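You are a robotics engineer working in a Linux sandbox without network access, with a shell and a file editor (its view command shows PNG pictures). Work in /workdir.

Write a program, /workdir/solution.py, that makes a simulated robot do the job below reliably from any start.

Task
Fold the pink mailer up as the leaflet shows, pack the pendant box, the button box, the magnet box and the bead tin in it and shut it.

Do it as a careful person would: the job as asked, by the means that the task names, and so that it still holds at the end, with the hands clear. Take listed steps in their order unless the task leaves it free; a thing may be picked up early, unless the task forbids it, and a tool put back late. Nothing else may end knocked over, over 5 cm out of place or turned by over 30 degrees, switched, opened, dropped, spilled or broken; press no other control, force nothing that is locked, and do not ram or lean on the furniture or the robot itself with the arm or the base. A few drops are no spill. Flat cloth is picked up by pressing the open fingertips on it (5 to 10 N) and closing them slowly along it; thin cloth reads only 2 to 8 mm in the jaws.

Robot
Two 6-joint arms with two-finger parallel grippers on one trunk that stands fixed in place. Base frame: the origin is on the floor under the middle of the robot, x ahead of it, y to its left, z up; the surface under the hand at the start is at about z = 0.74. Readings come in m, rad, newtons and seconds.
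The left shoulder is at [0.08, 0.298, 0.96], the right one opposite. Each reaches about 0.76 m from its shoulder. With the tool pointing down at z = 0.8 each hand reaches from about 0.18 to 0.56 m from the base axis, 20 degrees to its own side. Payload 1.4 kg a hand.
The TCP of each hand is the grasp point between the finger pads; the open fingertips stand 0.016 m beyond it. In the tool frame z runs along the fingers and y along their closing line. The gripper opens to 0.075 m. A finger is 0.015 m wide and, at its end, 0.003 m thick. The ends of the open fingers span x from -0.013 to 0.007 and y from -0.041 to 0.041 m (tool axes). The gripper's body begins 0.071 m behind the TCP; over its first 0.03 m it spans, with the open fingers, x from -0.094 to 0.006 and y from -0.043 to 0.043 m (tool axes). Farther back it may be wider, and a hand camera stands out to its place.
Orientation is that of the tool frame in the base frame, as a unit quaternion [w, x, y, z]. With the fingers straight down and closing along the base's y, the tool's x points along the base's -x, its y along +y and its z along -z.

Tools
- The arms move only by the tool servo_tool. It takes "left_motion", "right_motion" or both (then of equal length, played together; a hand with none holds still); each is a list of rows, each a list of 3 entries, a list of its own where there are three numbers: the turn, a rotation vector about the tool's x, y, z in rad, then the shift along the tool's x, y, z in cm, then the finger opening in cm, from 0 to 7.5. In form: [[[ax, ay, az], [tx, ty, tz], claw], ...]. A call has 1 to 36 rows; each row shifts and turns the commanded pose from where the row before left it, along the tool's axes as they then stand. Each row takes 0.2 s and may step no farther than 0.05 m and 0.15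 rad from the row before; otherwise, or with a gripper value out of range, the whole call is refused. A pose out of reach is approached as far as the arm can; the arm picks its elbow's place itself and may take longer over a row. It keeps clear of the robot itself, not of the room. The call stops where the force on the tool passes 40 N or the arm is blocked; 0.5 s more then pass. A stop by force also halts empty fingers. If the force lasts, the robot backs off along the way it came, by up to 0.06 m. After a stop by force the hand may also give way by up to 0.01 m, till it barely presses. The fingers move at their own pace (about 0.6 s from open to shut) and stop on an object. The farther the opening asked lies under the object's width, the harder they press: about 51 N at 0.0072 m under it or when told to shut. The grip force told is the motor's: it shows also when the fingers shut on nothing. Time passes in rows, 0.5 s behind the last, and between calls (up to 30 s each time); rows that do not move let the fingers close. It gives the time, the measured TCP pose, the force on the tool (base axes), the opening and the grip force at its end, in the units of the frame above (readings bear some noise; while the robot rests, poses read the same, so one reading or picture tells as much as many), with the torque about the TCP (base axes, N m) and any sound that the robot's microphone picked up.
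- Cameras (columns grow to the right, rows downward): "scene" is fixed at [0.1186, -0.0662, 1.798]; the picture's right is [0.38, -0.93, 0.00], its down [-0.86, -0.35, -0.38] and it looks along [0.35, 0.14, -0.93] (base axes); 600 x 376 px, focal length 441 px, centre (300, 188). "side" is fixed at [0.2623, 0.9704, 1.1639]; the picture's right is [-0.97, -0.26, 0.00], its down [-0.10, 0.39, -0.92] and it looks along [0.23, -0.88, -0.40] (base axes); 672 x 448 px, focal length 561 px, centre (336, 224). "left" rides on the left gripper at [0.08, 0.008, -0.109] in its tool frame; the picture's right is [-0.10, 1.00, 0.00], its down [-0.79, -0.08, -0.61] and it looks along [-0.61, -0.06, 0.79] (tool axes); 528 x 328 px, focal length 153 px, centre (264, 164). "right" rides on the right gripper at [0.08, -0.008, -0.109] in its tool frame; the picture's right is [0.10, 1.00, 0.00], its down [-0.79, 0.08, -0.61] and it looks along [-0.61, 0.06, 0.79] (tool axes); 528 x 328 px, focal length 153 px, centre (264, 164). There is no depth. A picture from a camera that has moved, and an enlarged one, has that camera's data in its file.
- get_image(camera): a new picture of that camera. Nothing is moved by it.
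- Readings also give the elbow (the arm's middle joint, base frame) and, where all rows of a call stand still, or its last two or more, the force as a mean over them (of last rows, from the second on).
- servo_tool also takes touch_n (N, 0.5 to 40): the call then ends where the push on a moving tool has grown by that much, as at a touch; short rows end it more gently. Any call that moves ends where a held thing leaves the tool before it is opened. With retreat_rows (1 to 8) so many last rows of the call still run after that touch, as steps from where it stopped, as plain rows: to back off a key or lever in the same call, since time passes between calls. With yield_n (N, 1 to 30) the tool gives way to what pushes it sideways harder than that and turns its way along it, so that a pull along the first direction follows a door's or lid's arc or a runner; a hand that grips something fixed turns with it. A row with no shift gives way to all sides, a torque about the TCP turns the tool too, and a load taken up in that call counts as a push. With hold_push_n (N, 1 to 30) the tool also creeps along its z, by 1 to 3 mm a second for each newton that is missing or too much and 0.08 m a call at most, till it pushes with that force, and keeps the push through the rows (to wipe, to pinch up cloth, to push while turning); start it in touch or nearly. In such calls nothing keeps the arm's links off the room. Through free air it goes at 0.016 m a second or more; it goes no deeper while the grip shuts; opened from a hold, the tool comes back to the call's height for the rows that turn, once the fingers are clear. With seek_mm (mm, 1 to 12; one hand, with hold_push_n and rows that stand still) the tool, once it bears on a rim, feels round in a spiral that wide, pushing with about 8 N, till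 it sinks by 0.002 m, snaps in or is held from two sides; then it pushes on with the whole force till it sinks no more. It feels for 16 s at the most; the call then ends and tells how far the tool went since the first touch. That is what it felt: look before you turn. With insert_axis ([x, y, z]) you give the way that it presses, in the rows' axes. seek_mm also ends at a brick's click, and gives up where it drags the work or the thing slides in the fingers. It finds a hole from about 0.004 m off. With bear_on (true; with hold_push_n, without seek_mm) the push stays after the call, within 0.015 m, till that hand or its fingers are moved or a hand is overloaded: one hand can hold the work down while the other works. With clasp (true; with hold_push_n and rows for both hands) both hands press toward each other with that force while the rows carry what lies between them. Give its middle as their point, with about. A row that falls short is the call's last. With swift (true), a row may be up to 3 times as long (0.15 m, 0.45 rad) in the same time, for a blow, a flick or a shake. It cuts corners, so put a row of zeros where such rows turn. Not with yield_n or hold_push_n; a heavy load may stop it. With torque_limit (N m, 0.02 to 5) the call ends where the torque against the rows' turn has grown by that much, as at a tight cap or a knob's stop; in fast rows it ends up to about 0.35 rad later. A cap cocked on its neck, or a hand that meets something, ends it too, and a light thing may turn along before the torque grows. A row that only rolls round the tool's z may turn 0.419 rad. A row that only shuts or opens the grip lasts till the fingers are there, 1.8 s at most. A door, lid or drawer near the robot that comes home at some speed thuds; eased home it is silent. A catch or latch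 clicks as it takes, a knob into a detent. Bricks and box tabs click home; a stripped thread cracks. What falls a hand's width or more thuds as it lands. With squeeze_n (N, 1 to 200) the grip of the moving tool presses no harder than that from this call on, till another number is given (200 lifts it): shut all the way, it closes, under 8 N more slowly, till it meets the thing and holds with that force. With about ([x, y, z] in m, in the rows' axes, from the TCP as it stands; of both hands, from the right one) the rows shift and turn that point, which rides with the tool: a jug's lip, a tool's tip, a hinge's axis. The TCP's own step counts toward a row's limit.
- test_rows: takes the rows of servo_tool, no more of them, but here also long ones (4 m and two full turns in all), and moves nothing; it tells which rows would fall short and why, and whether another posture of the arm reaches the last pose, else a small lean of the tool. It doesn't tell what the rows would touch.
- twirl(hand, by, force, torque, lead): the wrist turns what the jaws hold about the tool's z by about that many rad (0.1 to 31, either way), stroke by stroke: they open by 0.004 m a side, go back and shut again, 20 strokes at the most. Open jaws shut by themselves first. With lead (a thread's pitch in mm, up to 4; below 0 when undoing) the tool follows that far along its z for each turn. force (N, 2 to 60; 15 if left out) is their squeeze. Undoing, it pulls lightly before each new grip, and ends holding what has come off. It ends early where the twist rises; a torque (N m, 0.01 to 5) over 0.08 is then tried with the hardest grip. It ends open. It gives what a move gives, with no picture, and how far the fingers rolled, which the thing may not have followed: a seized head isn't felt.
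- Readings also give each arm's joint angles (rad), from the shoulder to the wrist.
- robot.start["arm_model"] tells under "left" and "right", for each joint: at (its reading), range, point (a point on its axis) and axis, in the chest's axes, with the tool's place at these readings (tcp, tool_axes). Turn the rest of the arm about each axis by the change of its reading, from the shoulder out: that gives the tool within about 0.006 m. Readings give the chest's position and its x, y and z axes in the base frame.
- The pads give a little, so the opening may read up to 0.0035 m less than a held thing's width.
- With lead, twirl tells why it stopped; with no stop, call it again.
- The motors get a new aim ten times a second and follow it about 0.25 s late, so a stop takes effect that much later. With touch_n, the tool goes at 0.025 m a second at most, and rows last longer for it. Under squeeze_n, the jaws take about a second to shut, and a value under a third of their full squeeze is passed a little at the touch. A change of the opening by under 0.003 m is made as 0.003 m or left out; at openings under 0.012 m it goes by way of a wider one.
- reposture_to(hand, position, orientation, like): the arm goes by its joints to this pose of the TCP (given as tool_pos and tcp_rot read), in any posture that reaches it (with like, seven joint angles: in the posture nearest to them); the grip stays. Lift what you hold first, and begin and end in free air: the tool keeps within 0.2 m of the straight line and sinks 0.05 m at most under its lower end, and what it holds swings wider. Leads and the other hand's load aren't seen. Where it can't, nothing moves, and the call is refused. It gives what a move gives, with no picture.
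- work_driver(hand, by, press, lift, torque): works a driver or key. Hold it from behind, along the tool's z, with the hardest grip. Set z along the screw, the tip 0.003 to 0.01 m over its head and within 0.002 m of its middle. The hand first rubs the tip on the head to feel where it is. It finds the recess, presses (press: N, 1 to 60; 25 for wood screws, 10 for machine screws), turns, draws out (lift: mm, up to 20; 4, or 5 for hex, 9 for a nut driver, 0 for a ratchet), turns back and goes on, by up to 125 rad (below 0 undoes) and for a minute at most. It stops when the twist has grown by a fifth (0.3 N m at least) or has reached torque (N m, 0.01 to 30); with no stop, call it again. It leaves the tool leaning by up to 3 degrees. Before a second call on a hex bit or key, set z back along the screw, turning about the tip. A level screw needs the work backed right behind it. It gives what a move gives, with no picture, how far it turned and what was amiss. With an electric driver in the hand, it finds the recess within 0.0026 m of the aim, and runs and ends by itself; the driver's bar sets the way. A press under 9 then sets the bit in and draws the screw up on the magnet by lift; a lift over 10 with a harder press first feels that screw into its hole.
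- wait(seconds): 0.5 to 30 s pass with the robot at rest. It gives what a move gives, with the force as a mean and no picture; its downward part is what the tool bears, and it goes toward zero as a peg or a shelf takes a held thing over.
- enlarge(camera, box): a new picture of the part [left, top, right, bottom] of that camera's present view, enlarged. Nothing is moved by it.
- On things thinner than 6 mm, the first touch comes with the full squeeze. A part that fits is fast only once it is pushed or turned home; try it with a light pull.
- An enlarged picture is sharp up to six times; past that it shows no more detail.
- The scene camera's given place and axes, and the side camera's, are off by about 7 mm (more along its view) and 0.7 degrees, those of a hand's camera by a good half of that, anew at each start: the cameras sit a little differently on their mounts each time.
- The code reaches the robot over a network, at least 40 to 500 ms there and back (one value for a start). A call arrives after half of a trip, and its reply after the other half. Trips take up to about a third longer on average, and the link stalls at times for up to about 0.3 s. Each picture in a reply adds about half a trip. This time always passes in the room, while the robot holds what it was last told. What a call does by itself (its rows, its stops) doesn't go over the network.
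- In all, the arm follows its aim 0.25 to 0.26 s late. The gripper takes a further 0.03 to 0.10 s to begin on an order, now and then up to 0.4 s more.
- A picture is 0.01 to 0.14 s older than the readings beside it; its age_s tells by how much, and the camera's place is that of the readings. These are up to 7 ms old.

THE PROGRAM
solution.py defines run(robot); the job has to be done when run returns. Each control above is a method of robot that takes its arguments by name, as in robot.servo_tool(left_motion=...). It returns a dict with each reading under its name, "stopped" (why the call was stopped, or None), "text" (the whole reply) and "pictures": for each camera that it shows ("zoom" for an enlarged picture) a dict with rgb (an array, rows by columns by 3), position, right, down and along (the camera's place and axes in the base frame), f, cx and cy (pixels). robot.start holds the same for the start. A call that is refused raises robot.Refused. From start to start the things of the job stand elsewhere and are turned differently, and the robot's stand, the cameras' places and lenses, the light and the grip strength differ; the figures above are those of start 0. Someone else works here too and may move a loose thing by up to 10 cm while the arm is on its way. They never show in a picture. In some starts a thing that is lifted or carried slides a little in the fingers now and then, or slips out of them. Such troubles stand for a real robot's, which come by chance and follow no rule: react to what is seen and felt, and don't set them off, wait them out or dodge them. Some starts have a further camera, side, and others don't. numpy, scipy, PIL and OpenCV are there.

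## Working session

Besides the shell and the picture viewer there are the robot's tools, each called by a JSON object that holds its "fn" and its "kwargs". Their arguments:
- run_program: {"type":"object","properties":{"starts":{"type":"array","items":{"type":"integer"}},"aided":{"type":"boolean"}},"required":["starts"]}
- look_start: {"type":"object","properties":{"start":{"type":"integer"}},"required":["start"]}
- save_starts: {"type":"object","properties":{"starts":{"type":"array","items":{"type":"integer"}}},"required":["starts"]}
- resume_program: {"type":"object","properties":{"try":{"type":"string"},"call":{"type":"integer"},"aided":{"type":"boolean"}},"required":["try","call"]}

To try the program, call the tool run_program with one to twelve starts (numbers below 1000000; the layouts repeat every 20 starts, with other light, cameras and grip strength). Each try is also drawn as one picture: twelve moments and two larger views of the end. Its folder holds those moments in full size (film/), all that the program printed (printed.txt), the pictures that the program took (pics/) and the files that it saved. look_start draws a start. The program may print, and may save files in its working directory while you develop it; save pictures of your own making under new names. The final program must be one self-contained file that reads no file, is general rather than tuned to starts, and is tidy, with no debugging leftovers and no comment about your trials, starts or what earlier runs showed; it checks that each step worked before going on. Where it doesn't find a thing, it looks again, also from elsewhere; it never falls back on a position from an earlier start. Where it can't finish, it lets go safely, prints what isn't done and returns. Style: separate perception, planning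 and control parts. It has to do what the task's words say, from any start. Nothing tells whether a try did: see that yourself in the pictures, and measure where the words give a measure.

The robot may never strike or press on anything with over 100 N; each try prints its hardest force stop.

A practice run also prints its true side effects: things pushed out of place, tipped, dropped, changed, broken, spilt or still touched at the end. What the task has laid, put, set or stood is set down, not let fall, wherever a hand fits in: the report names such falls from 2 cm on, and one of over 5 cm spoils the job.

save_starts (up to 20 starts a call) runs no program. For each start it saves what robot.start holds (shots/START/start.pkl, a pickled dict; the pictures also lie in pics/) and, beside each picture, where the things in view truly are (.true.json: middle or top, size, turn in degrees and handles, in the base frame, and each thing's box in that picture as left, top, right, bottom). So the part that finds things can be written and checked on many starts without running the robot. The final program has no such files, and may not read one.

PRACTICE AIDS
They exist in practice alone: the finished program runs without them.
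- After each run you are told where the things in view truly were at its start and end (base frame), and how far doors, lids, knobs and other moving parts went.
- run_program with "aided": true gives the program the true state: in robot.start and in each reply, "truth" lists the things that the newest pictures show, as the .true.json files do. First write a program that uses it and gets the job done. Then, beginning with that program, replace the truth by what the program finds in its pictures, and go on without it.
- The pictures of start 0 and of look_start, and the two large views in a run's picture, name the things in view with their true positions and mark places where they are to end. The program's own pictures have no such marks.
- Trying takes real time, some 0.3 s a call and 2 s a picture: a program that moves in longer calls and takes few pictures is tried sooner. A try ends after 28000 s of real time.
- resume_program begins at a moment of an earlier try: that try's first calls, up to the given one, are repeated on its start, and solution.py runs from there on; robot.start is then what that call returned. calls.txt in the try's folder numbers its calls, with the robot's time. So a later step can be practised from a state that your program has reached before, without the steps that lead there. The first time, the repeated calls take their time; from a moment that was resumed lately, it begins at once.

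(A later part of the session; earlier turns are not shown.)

```bash
cd /workdir && grep -n "pressed" runs/095_start104/log.txt
```

```text
255:362 t504 pressed home |l -80,19,16 lag -12,-14,-13 F 4,-1,19 w16 att 2.5 told 4.1,30,-0 O89.6 T94.6 tab 75.6,0.2 |box -1,0,2 -1 t0 | 
316:439 t621 pressed home |r 79,17,13 lag 14,-12,-11 F -4,-3,15 w16 att 1.5 told 4.1,30,-0 O89.6 T84.8 tab 75.6,1.4 |box 2,0,2 +2 t0 | 
324:455 t636 pressed rim |r 80,-32,77 lag 20,-17,-19 F 1,1,14 att -32.7 told -26.0,17,-3 O90.0 T84.8 tab 75.6,1.3 |box -2,-1,2 +0 t0 | 
325:456 t637 pressed, off |r 82,-33,186 lag -1,2,1 F 0,0,-2 att -32.7 told -32.7,22,-0 O90.0 T84.8 tab 75.6,1.3? |box -2,-1,2 +0 t0 | 
327:459 t642 pressed home |l -85,10,14 lag -7,-5,-11 F -1,-5,23 w16 att 2.4 told 4.1,30,-0 O90.3 T92.4 tab 77.0,0.4 |box -2,0,2 -1 t0 | 
430:609 t873 pressed |r 26,-10,79 lag 9,-12,-4 F -1,1,2 w74 |box 2,-3,1 -1 t0 | 
```

```bash
cd /workdir && wc -l src/*.py && cat src/70_close.py src/80_job.py
```

```text
    10 src/00_head.py
   279 src/10_geometry.py
   379 src/20_vision.py
    76 src/25_table.py
    95 src/30_eyes.py
   311 src/35_plan.py
   133 src/40_arms.py
   178 src/50_moves.py
   181 src/55_pack.py
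   357 src/60_fold.py
   100 src/70_close.py
    76 src/80_job.py
    15 src/90_run.py
  2190 total


class Closing(Folding):
    """Steps 6 and 7 of the leaflet."""

    def hold_tuck(self, hand):
        """Holds the lid by its tuck flap, with the other hand free."""
        if hand not in self.busy:
            self.grip(hand, on_tuck(self.box, hand), 50, 45)
        if OTHER[hand] in self.busy:
            self.let_go(OTHER[hand])

    def fold_wing(self, hand, goal=163.0):
        """Sweeps a wing round with one finger, by opening and shutting the hand, while the other finger backs the lid."""
        self.hold_tuck(OTHER[hand])
        arms, box = self.arms, self.box
        start = box.folds[hand + " wing"]
        ready = round_wing(box, hand, start, 14)
        arms.go(hand, offset(box, backed(ready, 65), (0, -40, 0)), backed(ready, 45), ready)
        moving(self, hand + " wing")
        for angles in (np.linspace(start, 90, 7), np.linspace(105, goal, 5)):
            arms.go(hand, *[round_wing(box, hand, a) for a in angles], speed=50)
            say(self, "wing %d" % angles[-1], (hand, SIDE[hand]), OTHER[hand])
        arms.wait(4)
        say(self, "dwelt", hand)
        clear = round_wing(box, hand, 80)
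        arms.go(hand, *[round_wing(box, hand, a) for a in (145, 125, 105)], clear, backed(clear, 60), speed=100)
        box.folds[hand + " wing"] = 98
        moving(self)

    def press_rim(self, hand, force=14.0):
        pose = on_rim(self.box, hand)
        if hand not in self.busy:
            self.arms.go(hand, shifted(backed(pose, 70), 20 * UP), shifted(pose, 10 * UP))
            self.arms.settle(hand, shifted(pose, 10 * UP))
            self.arms.go(hand, pose, speed=50)
        self.busy.add(hand)
        self.arms.go(hand, loaded(hand, pose, -force * UP), speed=50)
        say(self, "rim", hand)

    def fold_tuck(self, hand, goal=101.0):
        if hand not in self.busy:
            self.grip(hand, on_tuck(self.box, hand), 50, 45)
        self.press_rim(OTHER[hand])
        arms, box = self.arms, self.box
        now = box.folds["lid"], box.folds["tuck"]
        moving(self, "back")
        arms.go(hand, *[on_tuck(with_lid(box, *folds), hand) for folds in np.linspace(now, (-20, goal), 8)[1:]], speed=100)
        arms.wait(4)
        say(self, "tuck", hand, OTHER[hand])
        arms.go(hand, *[on_tuck(with_lid(box, *folds), hand) for folds in ((-12, 80), (-5, 62))], speed=100)
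        self.let_go(hand, depth=45)
        box.folds.update({"lid": -3, "tuck": 57})
        moving(self)

    def shut_lid(self, hand):
        """Squeezes the tuck toward the lid till its tip has passed behind the front wall, then presses the lid down."""
        self.press_rim(OTHER[hand])
        arms, box = self.arms, self.box
        ready = over_ridge(box, hand, 8, 12)
        arms.go(hand, offset(box, backed(ready, 40), (0, -10, 15)), ready)
        moving(self, "back")
        states = [(box.folds["lid"], box.folds["tuck"], 8), (2, 85, 2), (10, 107, -2), (36, 109, 15), (59, 108, 30)]
        for first, last in zip(states, states[1:]):
            arms.go(hand, *[over_ridge(with_lid(box, lid, tuck), hand, tilt) for lid, tuck, tilt in np.linspace(first, last, 4)[1:]], speed=60)
            say(self, "ridge %s" % (last,), (hand, SIDE[hand]), OTHER[hand])
        self.press_lid(hand, 62, 66, 70, 77, 84, 90)

    def press_again(self, hand):
        self.press_rim(OTHER[hand])
        self.arms.go(hand, *[shifted(on_lid(self.box, hand, 77), z * UP) for z in (70, 25)])
        self.press_lid(hand, 77, 84, 90)

    def press_lid(self, hand, *angles):
        for lid, force in [(lid, 2 + (lid - 62) / 14) for lid in angles] + [(90, 8)]:
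            self.arms.go(hand, self.exerting(hand, on_lid(self.box, hand, lid), force * vec(0, -cos(lid), -sin(lid)), -SIDE[hand]), speed=50)
            say(self, "down %s" % lid, (hand, -SIDE[hand]))
        self.arms.wait(4)
        say(self, "pressed", (hand, -SIDE[hand]))
        self.box.folds.update({"lid": 90, "tuck": 90})
        self.lift_off(*HANDS, height=70)

    def bend_flaps(self):
        self.look()
        self.achieve("right wing", 86, 78, self.fold_wing, "right")
        self.achieve("left wing", 86, 78, self.fold_wing, "left")
        self.achieve("tuck", 45, 35, self.fold_tuck, "right")

    def shut(self):
        """A lid that is nearly down is pressed again; one that has sprung up is opened by its tuck flap for another try."""
        for _ in range(4):
            if 20 < self.box.folds["lid"] < 70:
                self.attempt(self.fold_tuck, "right")
                self.look("lid", "tuck")
                self.bend_flaps()
            self.attempt(self.shut_lid if self.box.folds["lid"] < 70 else self.press_again, "right")
            self.look("lid")
            if self.box.folds["lid"] >= 85:
                return
        raise Failure("the lid stays at %.0f degrees" % self.box.folds["lid"])


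class Job(Closing):
    def survey(self):
        """Looks at the flat blank from several postures, which shows the errors of arms and cameras."""
        stations = ((330, 300, 170, 5, 0, 0), (420, 250, 90, 35, 10, 0), (300, 130, 110, 5, 25, 70), (450, 130, 120, 15, 0, 80),
                    (320, 200, 70, 20, 15, 20))
        for station in stations:
            self.step_aside({hand: over_table(hand, *station) for hand in HANDS})
            self.box = self.eyes.find_flat(self.box) or self.box
        if not self.box:
            raise Failure("could not find the blank")

    def first_place(self):
        """Where the flat blank is worked on: on the table, and short of what stands behind."""
        return Mailer((min(max(335, self.table.front + 50), self.table.back - 318), 0, TABLE), -90)

    def clear_table(self):
        self.find_items(*ITEMS)
        log("table", self.table.front, self.table.back)
        self.clear = clearance(self.table, self.box, self.first_place())
        for name in ITEMS:
            if self.clear[self.table.cells(self.items[name].xy)] < 50:
                self.park(name)

    def place_blank(self):
        goal = self.first_place()
        for _ in range(9):
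            self.step_aside({hand: at_rest(goal, hand) for hand in HANDS})
            box = self.eyes.find_flat(self.box)
            if box:
                self.box = box
            else:
                self.look()
            if np.linalg.norm(self.box.origin - goal.origin) < 10 and abs(wrap(self.box.yaw - goal.yaw)) < 3:
                return
            self.slide(next_stroke(self.box, goal))
        raise Failure("could not slide the blank into place")

    def lay_out(self):
        self.place_blank()
        self.survey()

    def set_ready(self):
        """Sets the mailer square for packing, and presses both side walls home once more."""
        self.hold("left", PACKING_PLACE)
        self.press_rim("right")
        self.arms.wait(1)
        say(self, "pressed rim", "right")
        self.lift_off("right")
        say(self, "pressed, off", "right")
        self.arms.go("left", backed(self.held, 0, 16), over_side_wall(self.box, "left", 16, 24), speed=60, may_stop=True)
        self.press_home("left")
        self.let_go("left", depth=55)
        self.look()

    def steps(self):
        return [("find the blank", self.survey),
                ("make room for it", self.clear_table),
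                ("slide it into place", self.lay_out),
                ("raise the front and back walls", self.raise_walls),
                ("fold the left ears in", lambda: self.fold_ears("left")),
                ("roll and lock the left wall", lambda: self.build_side("left")),
                ("fold the right ears in", lambda: self.fold_ears("right")),
                ("roll and lock the right wall", lambda: self.build_side("right")),
                ("set the mailer ready for packing", self.set_ready),
                ("pack the four things", self.pack),
                ("bend the lid's flaps", self.bend_flaps),
                ("shut the lid", self.shut)]

    def carry_out(self, step):
        """A step that fails gets one more try, after a fresh look."""
        if not self.attempt(step):
            if self.box:
                self.look()
            step()
```

```bash
cd /workdir && cat src/35_plan.py
```

```text
# ----------------------------------------------------------------------------
# Planning: where a hand has to be, for a mailer in a given state. Places and
# directions are written in the mailer's frame.
# ----------------------------------------------------------------------------

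FRONTWARD = (0, -1, 0)


def offset(box, pose, by, w=None):
    return shifted(pose, box.direction(by), w)


def backed(pose, distance, w=None):
    """The pose drawn back along the fingers."""
    return shifted(pose, -distance * pose.R[:, 2], w)


def at_rest(box, hand):
    """Beside the mailer, where the hand's camera sees all of it."""
    return over_table(hand, max(box.origin[0] - 60, 320), 280, 185, 20, 15, 10)._replace(w=0.0)


def in_place(box, x):
    """The mailer square in front of the robot, with its lid away."""
    return Mailer((x, 0, TABLE), -90, box.folds)


def is_near(box, goal, shift, swing):
    return np.linalg.norm(box.origin - goal.origin) < shift and abs(wrap(box.yaw - goal.yaw)) < swing


def pinning(box, hand, x, y, lean, forward):
    """Shut fingers on the flat card, leaning toward the hand's own side."""
    return box.tool((x, y, BOARD), (-SIDE[hand] * tan(lean), tan(forward), -1), FRONTWARD)


def on_handle(box, w=0.0, slope=0.0):
    """The left hand astride the creased inner wall, with the blank raised by slope about its right end."""
    raised = box.folded({"left inner": max(box.folds["left inner"], 30)})
    pose = raised.tool((-216, 24, BOARD / 2), (1, 0, 0), FRONTWARD, w, panel="left inner")
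    return moved(nudge(np.r_[0, 0, 0, box.direction((0, slope, 0))], box.world((INNER_EDGE, 0, 0))), pose)


def on_edge(box, hand, a, w=0.0, outer=0.0):
    """A hand astride an inner wall that is folded by a. The farther off the blank, the more it comes from the front."""
    s, bent = SIDE[hand], box.folded(dict(zip(side_panels(hand), (outer, 0, a))))
    return bent.tool((s * 216, -8, BOARD / 2), (-s, np.interp(box.origin[0], (320, 445), (0, 0.25)), 0), FRONTWARD, w, panel=hand + " inner")


def on_ear(box, wall, angle, bend, w=0.0, lower=None):
    """The right hand astride an ear that is bent against its wall. lower: the gap to the finger beneath."""
    side, skew, y = (1, 15, 88) if wall == "back" else (-1, 28, 98)
    ear = f"right {wall} ear"
    tip = (101, side * y, BOARD / 2 + (0 if lower is None else w / 2 - lower))
    return box.folded({wall: angle, ear: bend}).tool(tip, (-cos(skew), -side * sin(skew), 0), FRONTWARD, w, panel=ear)


def behind_back_wall(box, a):
    """The right hand's shut fingers behind the lid, and from 130 degrees on behind the wall itself."""
    r = np.interp(a, (100, 118, 132), (198, 150, 66))
    gap = max(4.5, 27 * cos(a) + 6 * sin(a))
    tip = (np.interp(a, (70, 100), (30, -10)), FRONT + r * cos(a) + gap * sin(a), max(BOARD / 2 + r * sin(a) - gap * cos(a), 10))
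    return box.tool(tip, (np.interp(a, (100, 135), (-1, -0.6)), np.interp(a, (90, 125, 145), (0.25, -0.35, -0.25)), -0.7), FRONTWARD)


def height_over_wall(box, wall, a, point):
    """How far a point lies outside the middle of a wall that is folded by a."""
    return BOARD / 2 - apply(np.linalg.inv(box.folded({wall: a}).panel_frames()[wall]), point)[2]


def against_wing(box, hand, a, way):
    """Shut fingers against a flat wing, with the back wall at a: behind it (way 1) or in front of it (way -1)."""
    s, gap = SIDE[hand], 8 if way > 0 else -5
    return box.tool((s * 112, FRONT + 134 * cos(a) + gap * sin(a), 134 * sin(a) - gap * cos(a)), (-s, 0.15, -0.6), -UP)


def before_front_wall(box, a, tilt=30.0):
    """The right hand's shut fingers against the front wall: its edge rides up their flank, then their tip pushes."""
    if a < 90 - tilt:
        y, z = -FRONT - WALL * cos(a) + 22 * sin(tilt) - 8 * cos(tilt), WALL * sin(a) - 22 * cos(tilt) - 8 * sin(tilt)
    else:
        r = np.interp(a, (70, 100), (56, 65))
        y, z = -FRONT - r * cos(a) - 4.5 * sin(a), BOARD / 2 + r * sin(a) - 4.5 * cos(a)
    return box.tool((-45, y, max(z, 8)), (-0.25, tan(tilt), -1), (1, 0, 0))


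def on_front_wall(box, hand, w=0.0, a=88.0, x=62.0, lean=30.0):
    """A hand astride the upright front wall."""
    s = SIDE[hand]
    return box.folded({"front": a}).tool((s * x, -RIM + 34, BOARD / 2), (-s * sin(lean), cos(lean), 0), (s, 0, 0), w, panel="front")


def ear_point(box, hand, wall, a, gap, height):
    """A point just outside an ear that is folded by a, in the mailer's frame."""
    ear = f"{hand} {wall} ear"
    flat = (SIDE[hand] * (EAR_FOLD + 35), (FRONT + height) * (1 if wall == "back" else -1), BOARD / 2 - gap)
    return box.local(apply(box.folded({ear: a}).panel_frames()[ear], flat))


def under_wing(box, hand, a, gap=6.0):
    """Shut fingers that come in from the side, below the lid's wing, to start a back ear."""
    s, swing, pitch = SIDE[hand], np.interp(a, (0, 50, 100), (0, 12, 35)), np.interp(box.folds[hand + " inner"], (36, 52), (46, 51))
    return box.tool(ear_point(box, hand, "back", a, gap, 14), (-s * cos(swing), sin(swing), -tan(pitch)), (-s * sin(swing), -cos(swing), 0))


def outside_ear(box, hand, wall, a, gap=0.0):
    """Shut fingers that come from above and push an ear round. They rise as they go, which lifts its corner over the slot."""
    s = SIDE[hand]
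    if wall == "back":
        lean, forward, height = 33, np.interp(a, (60, 90, 120, 140, 165), (20, 16, 16, 20, 27)), np.interp(a, (60, 110), (12, 17))
    else:
        lean, forward, height = 38, np.interp(a, (0, 140), (14, -2)), np.interp(a, (30, 110), (14, 28))
    tip = ear_point(box, hand, wall, a, gap + np.interp(a, (0, 90, 150), (5, 7, 5)), height)
    return box.tool(tip, (-s * tan(lean), tan(forward), -1), (s, 0, 0))


def with_side(box, hand, outer, fold):
    """The mailer with an outer wall raised, and the two folds above it bent by fold in all."""
    top = np.interp(fold, (35, 100, 180), (0, 25, 90))
    return box.folded({hand + " outer": outer, hand + " top": top, hand + " inner": fold - top})


def on_inner(box, hand, outer, fold, w=0.0):
    """A hand astride the free edge of an inner wall."""
    s = SIDE[hand]
    return with_side(box, hand, outer, fold).tool((s * 216, -12, BOARD / 2), (-s, 0.36, 0), FRONTWARD, w, panel=hand + " inner")


def scooping(box, hand, outer):
    """An open hand with one fingertip on the outer wall. The other finger turns the inner wall over."""
    s = SIDE[hand]
    lean, forward, w, y = (np.interp(outer, (45, 90), values) for values in ((58, 27), (10, 27), (62, 67), (-10, 4)))
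    tip = (s * (SIDE_FOLD + 56 * cos(outer) + 3 * sin(outer)), y, BOARD / 2 + 56 * sin(outer) - 3 * cos(outer))
    return box.tool(tip, (-s * tan(lean), tan(forward) / cos(lean), -1), FRONTWARD, w, -s)


def squeezing(box, hand, fold):
    """One finger on the upright outer wall, the other on the inner wall as that comes down."""
    s, lean = SIDE[hand], np.interp(fold, (90, 110, 180), (25, 22, 0))
    flat = (s * (INNER_FOLD + 54), 9, -np.interp(fold, (90, 160), (2.5, 0)))
    tip = box.local(apply(with_side(box, hand, 90, fold).panel_frames()[hand + " inner"], flat))
    return box.tool(tip, (-s * tan(lean), tan(29), -1), FRONTWARD, (SIDE_FOLD + 2 - s * tip[0]) / cos(lean), s)


def on_side_wall(box, hand, w=0.0, y=-8.0, forward=26.0, z=38.0):
    """A hand astride a finished side wall."""
    return box.tool((SIDE[hand] * EAR_FOLD, y, z), (0, tan(forward), -1), FRONTWARD, w)


def over_side_wall(box, hand, w, z, roll=0.0):
    """A hand astride a rolled side wall, leaning so that its palm can bear on the top. roll turns the fingertips outward."""
    s = SIDE[hand]
    return moved(nudge(np.r_[0, 0, 0, box.direction((0, -s * roll, 0))], box.world((s * EAR_FOLD, 0, 81))), on_side_wall(box, hand, w, 13, 32, z))


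def on_tuck(box, hand, w=0.0):
    """A hand astride a corner of the tuck flap."""
    s, lean = SIDE[hand], max(72 - box.folds["back"] - box.folds["lid"] - box.folds["tuck"], 0)
    tip, pointing, camera = (s * 40, TUCK_FOLD + 42, BOARD / 2), (-s * cos(20), -sin(20) * cos(lean), -sin(20) * sin(lean)), (0, -cos(lean), -sin(lean))
    return box.tool(tip, pointing, camera, w, panel="tuck")


def round_wing(box, hand, a, behind=0.0):
    """One finger behind the lid, the other on a wing that is folded by a."""
    s, reach, gap = SIDE[hand], 46, np.interp(a, (0, 90, 160), (4.5, 2.5, 1.5))
    out, ahead = reach * cos(a) + gap * sin(a), BOARD / 2 + reach * sin(a) - gap * cos(a)
    return box.tool((s * (WING_FOLD + out), 184, ahead - behind), (-s, -0.45, 0), (0, -1, 0), max(ahead + 1, 0), s, panel="lid")


def on_rim(box, hand):
    """Shut fingers on top of a side wall, clear of the lid and of its wing, be that flat or folded."""
    s = SIDE[hand]
    y, forward = (-18, 15) if box.folds[hand + " wing"] > 45 else (-27, 23)
    return box.tool((s * 78.5, y, 81), (-s * tan(33), tan(forward), -1), FRONTWARD)


def over_ridge(box, hand, tilt, gap=0.0):
    """One finger on the tuck flap and the other behind the lid."""
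    s, frames = SIDE[hand], box.panel_frames()
    front = box.local(apply(frames["tuck"], (s * 25, TUCK_FOLD + 46, -1 - gap)))
    to_lid = np.linalg.inv(frames["lid"]) @ box.frame()
    w = -(apply(to_lid, front)[2] + 1 + gap) / (to_lid[2, :3] @ vec(0, cos(tilt), sin(tilt)))
    return box.tool(front, (-s * tan(32), sin(tilt), -cos(tilt)), (s, 0, 0), np.clip(w, 40, 74), s)


def on_lid(box, hand, lid, back=34.0):
    """The rear finger on the lid, which is folded by so much, this far from the tuck's fold."""
    s, tilt, w = SIDE[hand], np.interp(lid, (62, 70, 90), (27, 12, -8)), np.interp(lid, (62, 70), (56, 74))
    tip = box.local(apply(with_lid(box, lid, 90).panel_frames()["lid"], (s * 25, TUCK_FOLD - back, -1)))
    return box.tool(tip, (-s * tan(32), sin(tilt), -cos(tilt)), (s, 0, 0), w, -s)


def with_lid(box, lid, tuck):
    return box.folded({"back": 89, "lid": lid, "tuck": tuck})


# ---- the things to pack. These places are in the base frame.

LEAN = 26.0  # with which the wedge of the fingers fits between the front wall and the lid
HOVER = 50.0
LOOKOUTS = ((230, 500, 200, 0, 0, 30), (260, 110, 150, 25, 0, 70), (420, 460, 170, 0, 10, 0))
CLOSE_LOOKOUTS = ((470, 390, 170, 0, 10, 0), (540, 360, 150, 0, 28, 0), (350, 360, 170, 0, 0, 0), (430, 260, 190, 0, 10, 0))


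def over_table(hand, x, y, z, lean, forward, roll):
    """An open hand, y to its own side and z over the table, that leans to that side and has its camera rolled to it."""
    s = SIDE[hand]
    return Pose(vec(x, -s * y, TABLE + z), axes((tan(forward), s * tan(lean), -1), (-cos(roll), -s * sin(roll), 0)), 75.0)


def peering_in(box):
    """The right hand before the upright lid, where its camera sees the mailer's floor between the open fingers."""
    return over_table("right", box.origin[0] - 50, 85 - box.origin[1], 150, -8, 3, 70)


def on_item(xy, heading, lean, z=TABLE + 3.5, w=75.0):
    """A hand that points down and toward the heading, with its fingertips either side of an item."""
    ahead = vec(cos(heading), sin(heading), 0)
    R = axes(ahead * sin(lean) - UP * cos(lean), -ahead)
    return Pose(vec(*xy, z) - R @ FINGERTIP, R, w)


def bearing(hand, xy):
    return np.degrees(np.arctan2(*(xy - shoulder(hand)[:2])[::-1]))


def touches(box, hand, pose, margin=8.0):
    """Whether a hand that comes down to this pose would meet the mailer's raised panels."""
    edges = outline_points(box.panel_frames())
    edges = edges[edges[:, 2] > TABLE + 10]
    points = (np.concatenate([edges - z * UP for z in range(0, 100, 20)]) - pose.p) @ pose.R
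    hulls = [ConvexHull(piece).equations for piece in gripper_solids(hand, pose.w)]
    return any(((points @ hull[:, :3].T + hull[:, 3]).max(1) < margin).any() for hull in hulls)


def grasps(hand, item, others, leans):
    """The ways to take an item, as heading, lean and width, the handiest first."""
    outward, ways = bearing(hand, item.xy), []
    for k in range(12 if item.name == "bead tin" else 4):
        heading = wrap(outward + 30 * k if item.name == "bead tin" else item.yaw + 90 * k)
        width = ITEMS[item.name][1 - k % 2]
        for lean in leans:
            pose = on_item(item.xy, heading, lean)
            leeway = min(joints_for(hand, shifted(pose, z * UP))[1] for z in (0, HOVER))
            gap = min([np.linalg.norm(fingertip(pose, finger)[:2] - other.xy) for finger in (1, -1) for other in others] + [50])
            if leeway > 3:
                cost = abs(wrap(heading - outward)) / 45 + (width - 44) / 16 + abs(lean - LEAN) / 15 + max(13 - leeway, 0) / 5 + (50 - gap) / 4
                ways.append((cost, heading, lean, width))
    return [way[1:] for way in sorted(ways)]


def into_box(box, hand, level, depth):
    """The way of a hand from beside the mailer to just over the stack. Its fingertips are depth above the item's underside."""
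    s, top = SIDE[hand], BOARD + level * ITEM_HEIGHT
    places = ((s * 175, -25, 28), (s * 150, -25, WALL + 26), (0, -20, WALL + 26), (0, 0, WALL + 20), (0, 0, max(top + 10, 30)))
    return [on_item(box.world(place)[:2], box.yaw + 90, LEAN, TABLE + place[2] + depth, 0) for place in places]


def slide_stages(start, goal, count):
    """The flat blank on its way, turning about its hub."""
    stages = []
    for share in np.linspace(0, 1, count):
        yaw = start.yaw + share * wrap(goal.yaw - start.yaw)
        hub = start.world(HUB) + share * (goal.world(HUB) - start.world(HUB))
        stages.append(Mailer(hub - turn(yaw * UP) @ HUB, yaw, start.folds))
    return stages


def next_stroke(box, goal):
    """As far toward the goal as the hands can turn the blank at one go."""
    swing = wrap(goal.yaw - box.yaw)
    yaw = box.yaw + swing / np.ceil(abs(swing) / 50 + 1e-6)
    return Mailer(goal.world(HUB) - turn(yaw * UP) @ HUB, yaw, box.folds)


def finger_spot(hand, stages, edge):
    """The point of the blank by which a hand best drags it through these stages."""
    grid = np.stack(np.meshgrid(np.arange(-230, 231, 10.0), np.arange(-120, 291, 10.0)), -1).reshape(-1, 2)
    spots = vec(*[(*p, BOARD) for p in grid if any(cv2.pointPolygonTest(panel.outline.astype(np.float32), tuple(p), True) > 11 for panel in PANELS.values())])
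    places = np.array([stage.world(spots) for stage in stages])
    ideal = np.array([(min(stage.world(HUB)[0], 400), stage.world(HUB)[1] - 150 * SIDE[hand]) for stage in stages])
    awkward = np.linalg.norm(places[..., :2] - ideal[:, None], axis=-1) + 4 * np.maximum(max(edge + 30, 280) - places[..., 0], 0)
    return spots[awkward.max(0).argmin()]


def clearance(table, box, goal):
    """For each cell of the map, its distance from where the mailer passes or the hands work on it."""
    used = (np.abs(table.y) < 315).astype(np.uint8)
    for _ in range(4):
        for stage in slide_stages(box, next_stroke(box, goal), 12):
            for corners in stage.corners():
                cv2.fillPoly(used, [np.transpose(table.cells(corners[:, :2])[::-1]).astype(np.int32)], 1)
        box = stage
    return ndimage.distance_transform_edt(used == 0) * table.cell


def parking_spot(table, clear, hand, others):
    """A bare place at the hand's side, in easy reach and out of the mailer's way, and if possible in the scene camera's view."""
    def distance(xy):
        return np.linalg.norm(table.places - xy, axis=-1)

    def depth_in(region):
        return ndimage.distance_transform_edt(region) * table.cell

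    bare = ~table.taken | np.any([distance(spot) < 50 for spot in table.spots], 0)
    room = [depth_in(bare) - 50, clear - 60, 125 - np.abs(distance(shoulder(hand)[:2]) - 380)]
    room += [distance(other.xy) - 105 for other in others]
    cost = np.hypot(table.x - 440, 1.5 * (table.y + 380 * SIDE[hand])) + 3 * np.maximum(50 - depth_in(table.shown), 0)
    return table.places[np.unravel_index((cost + 10 * np.maximum(-np.min(room, 0), 0)).argmin(), cost.shape)]
```

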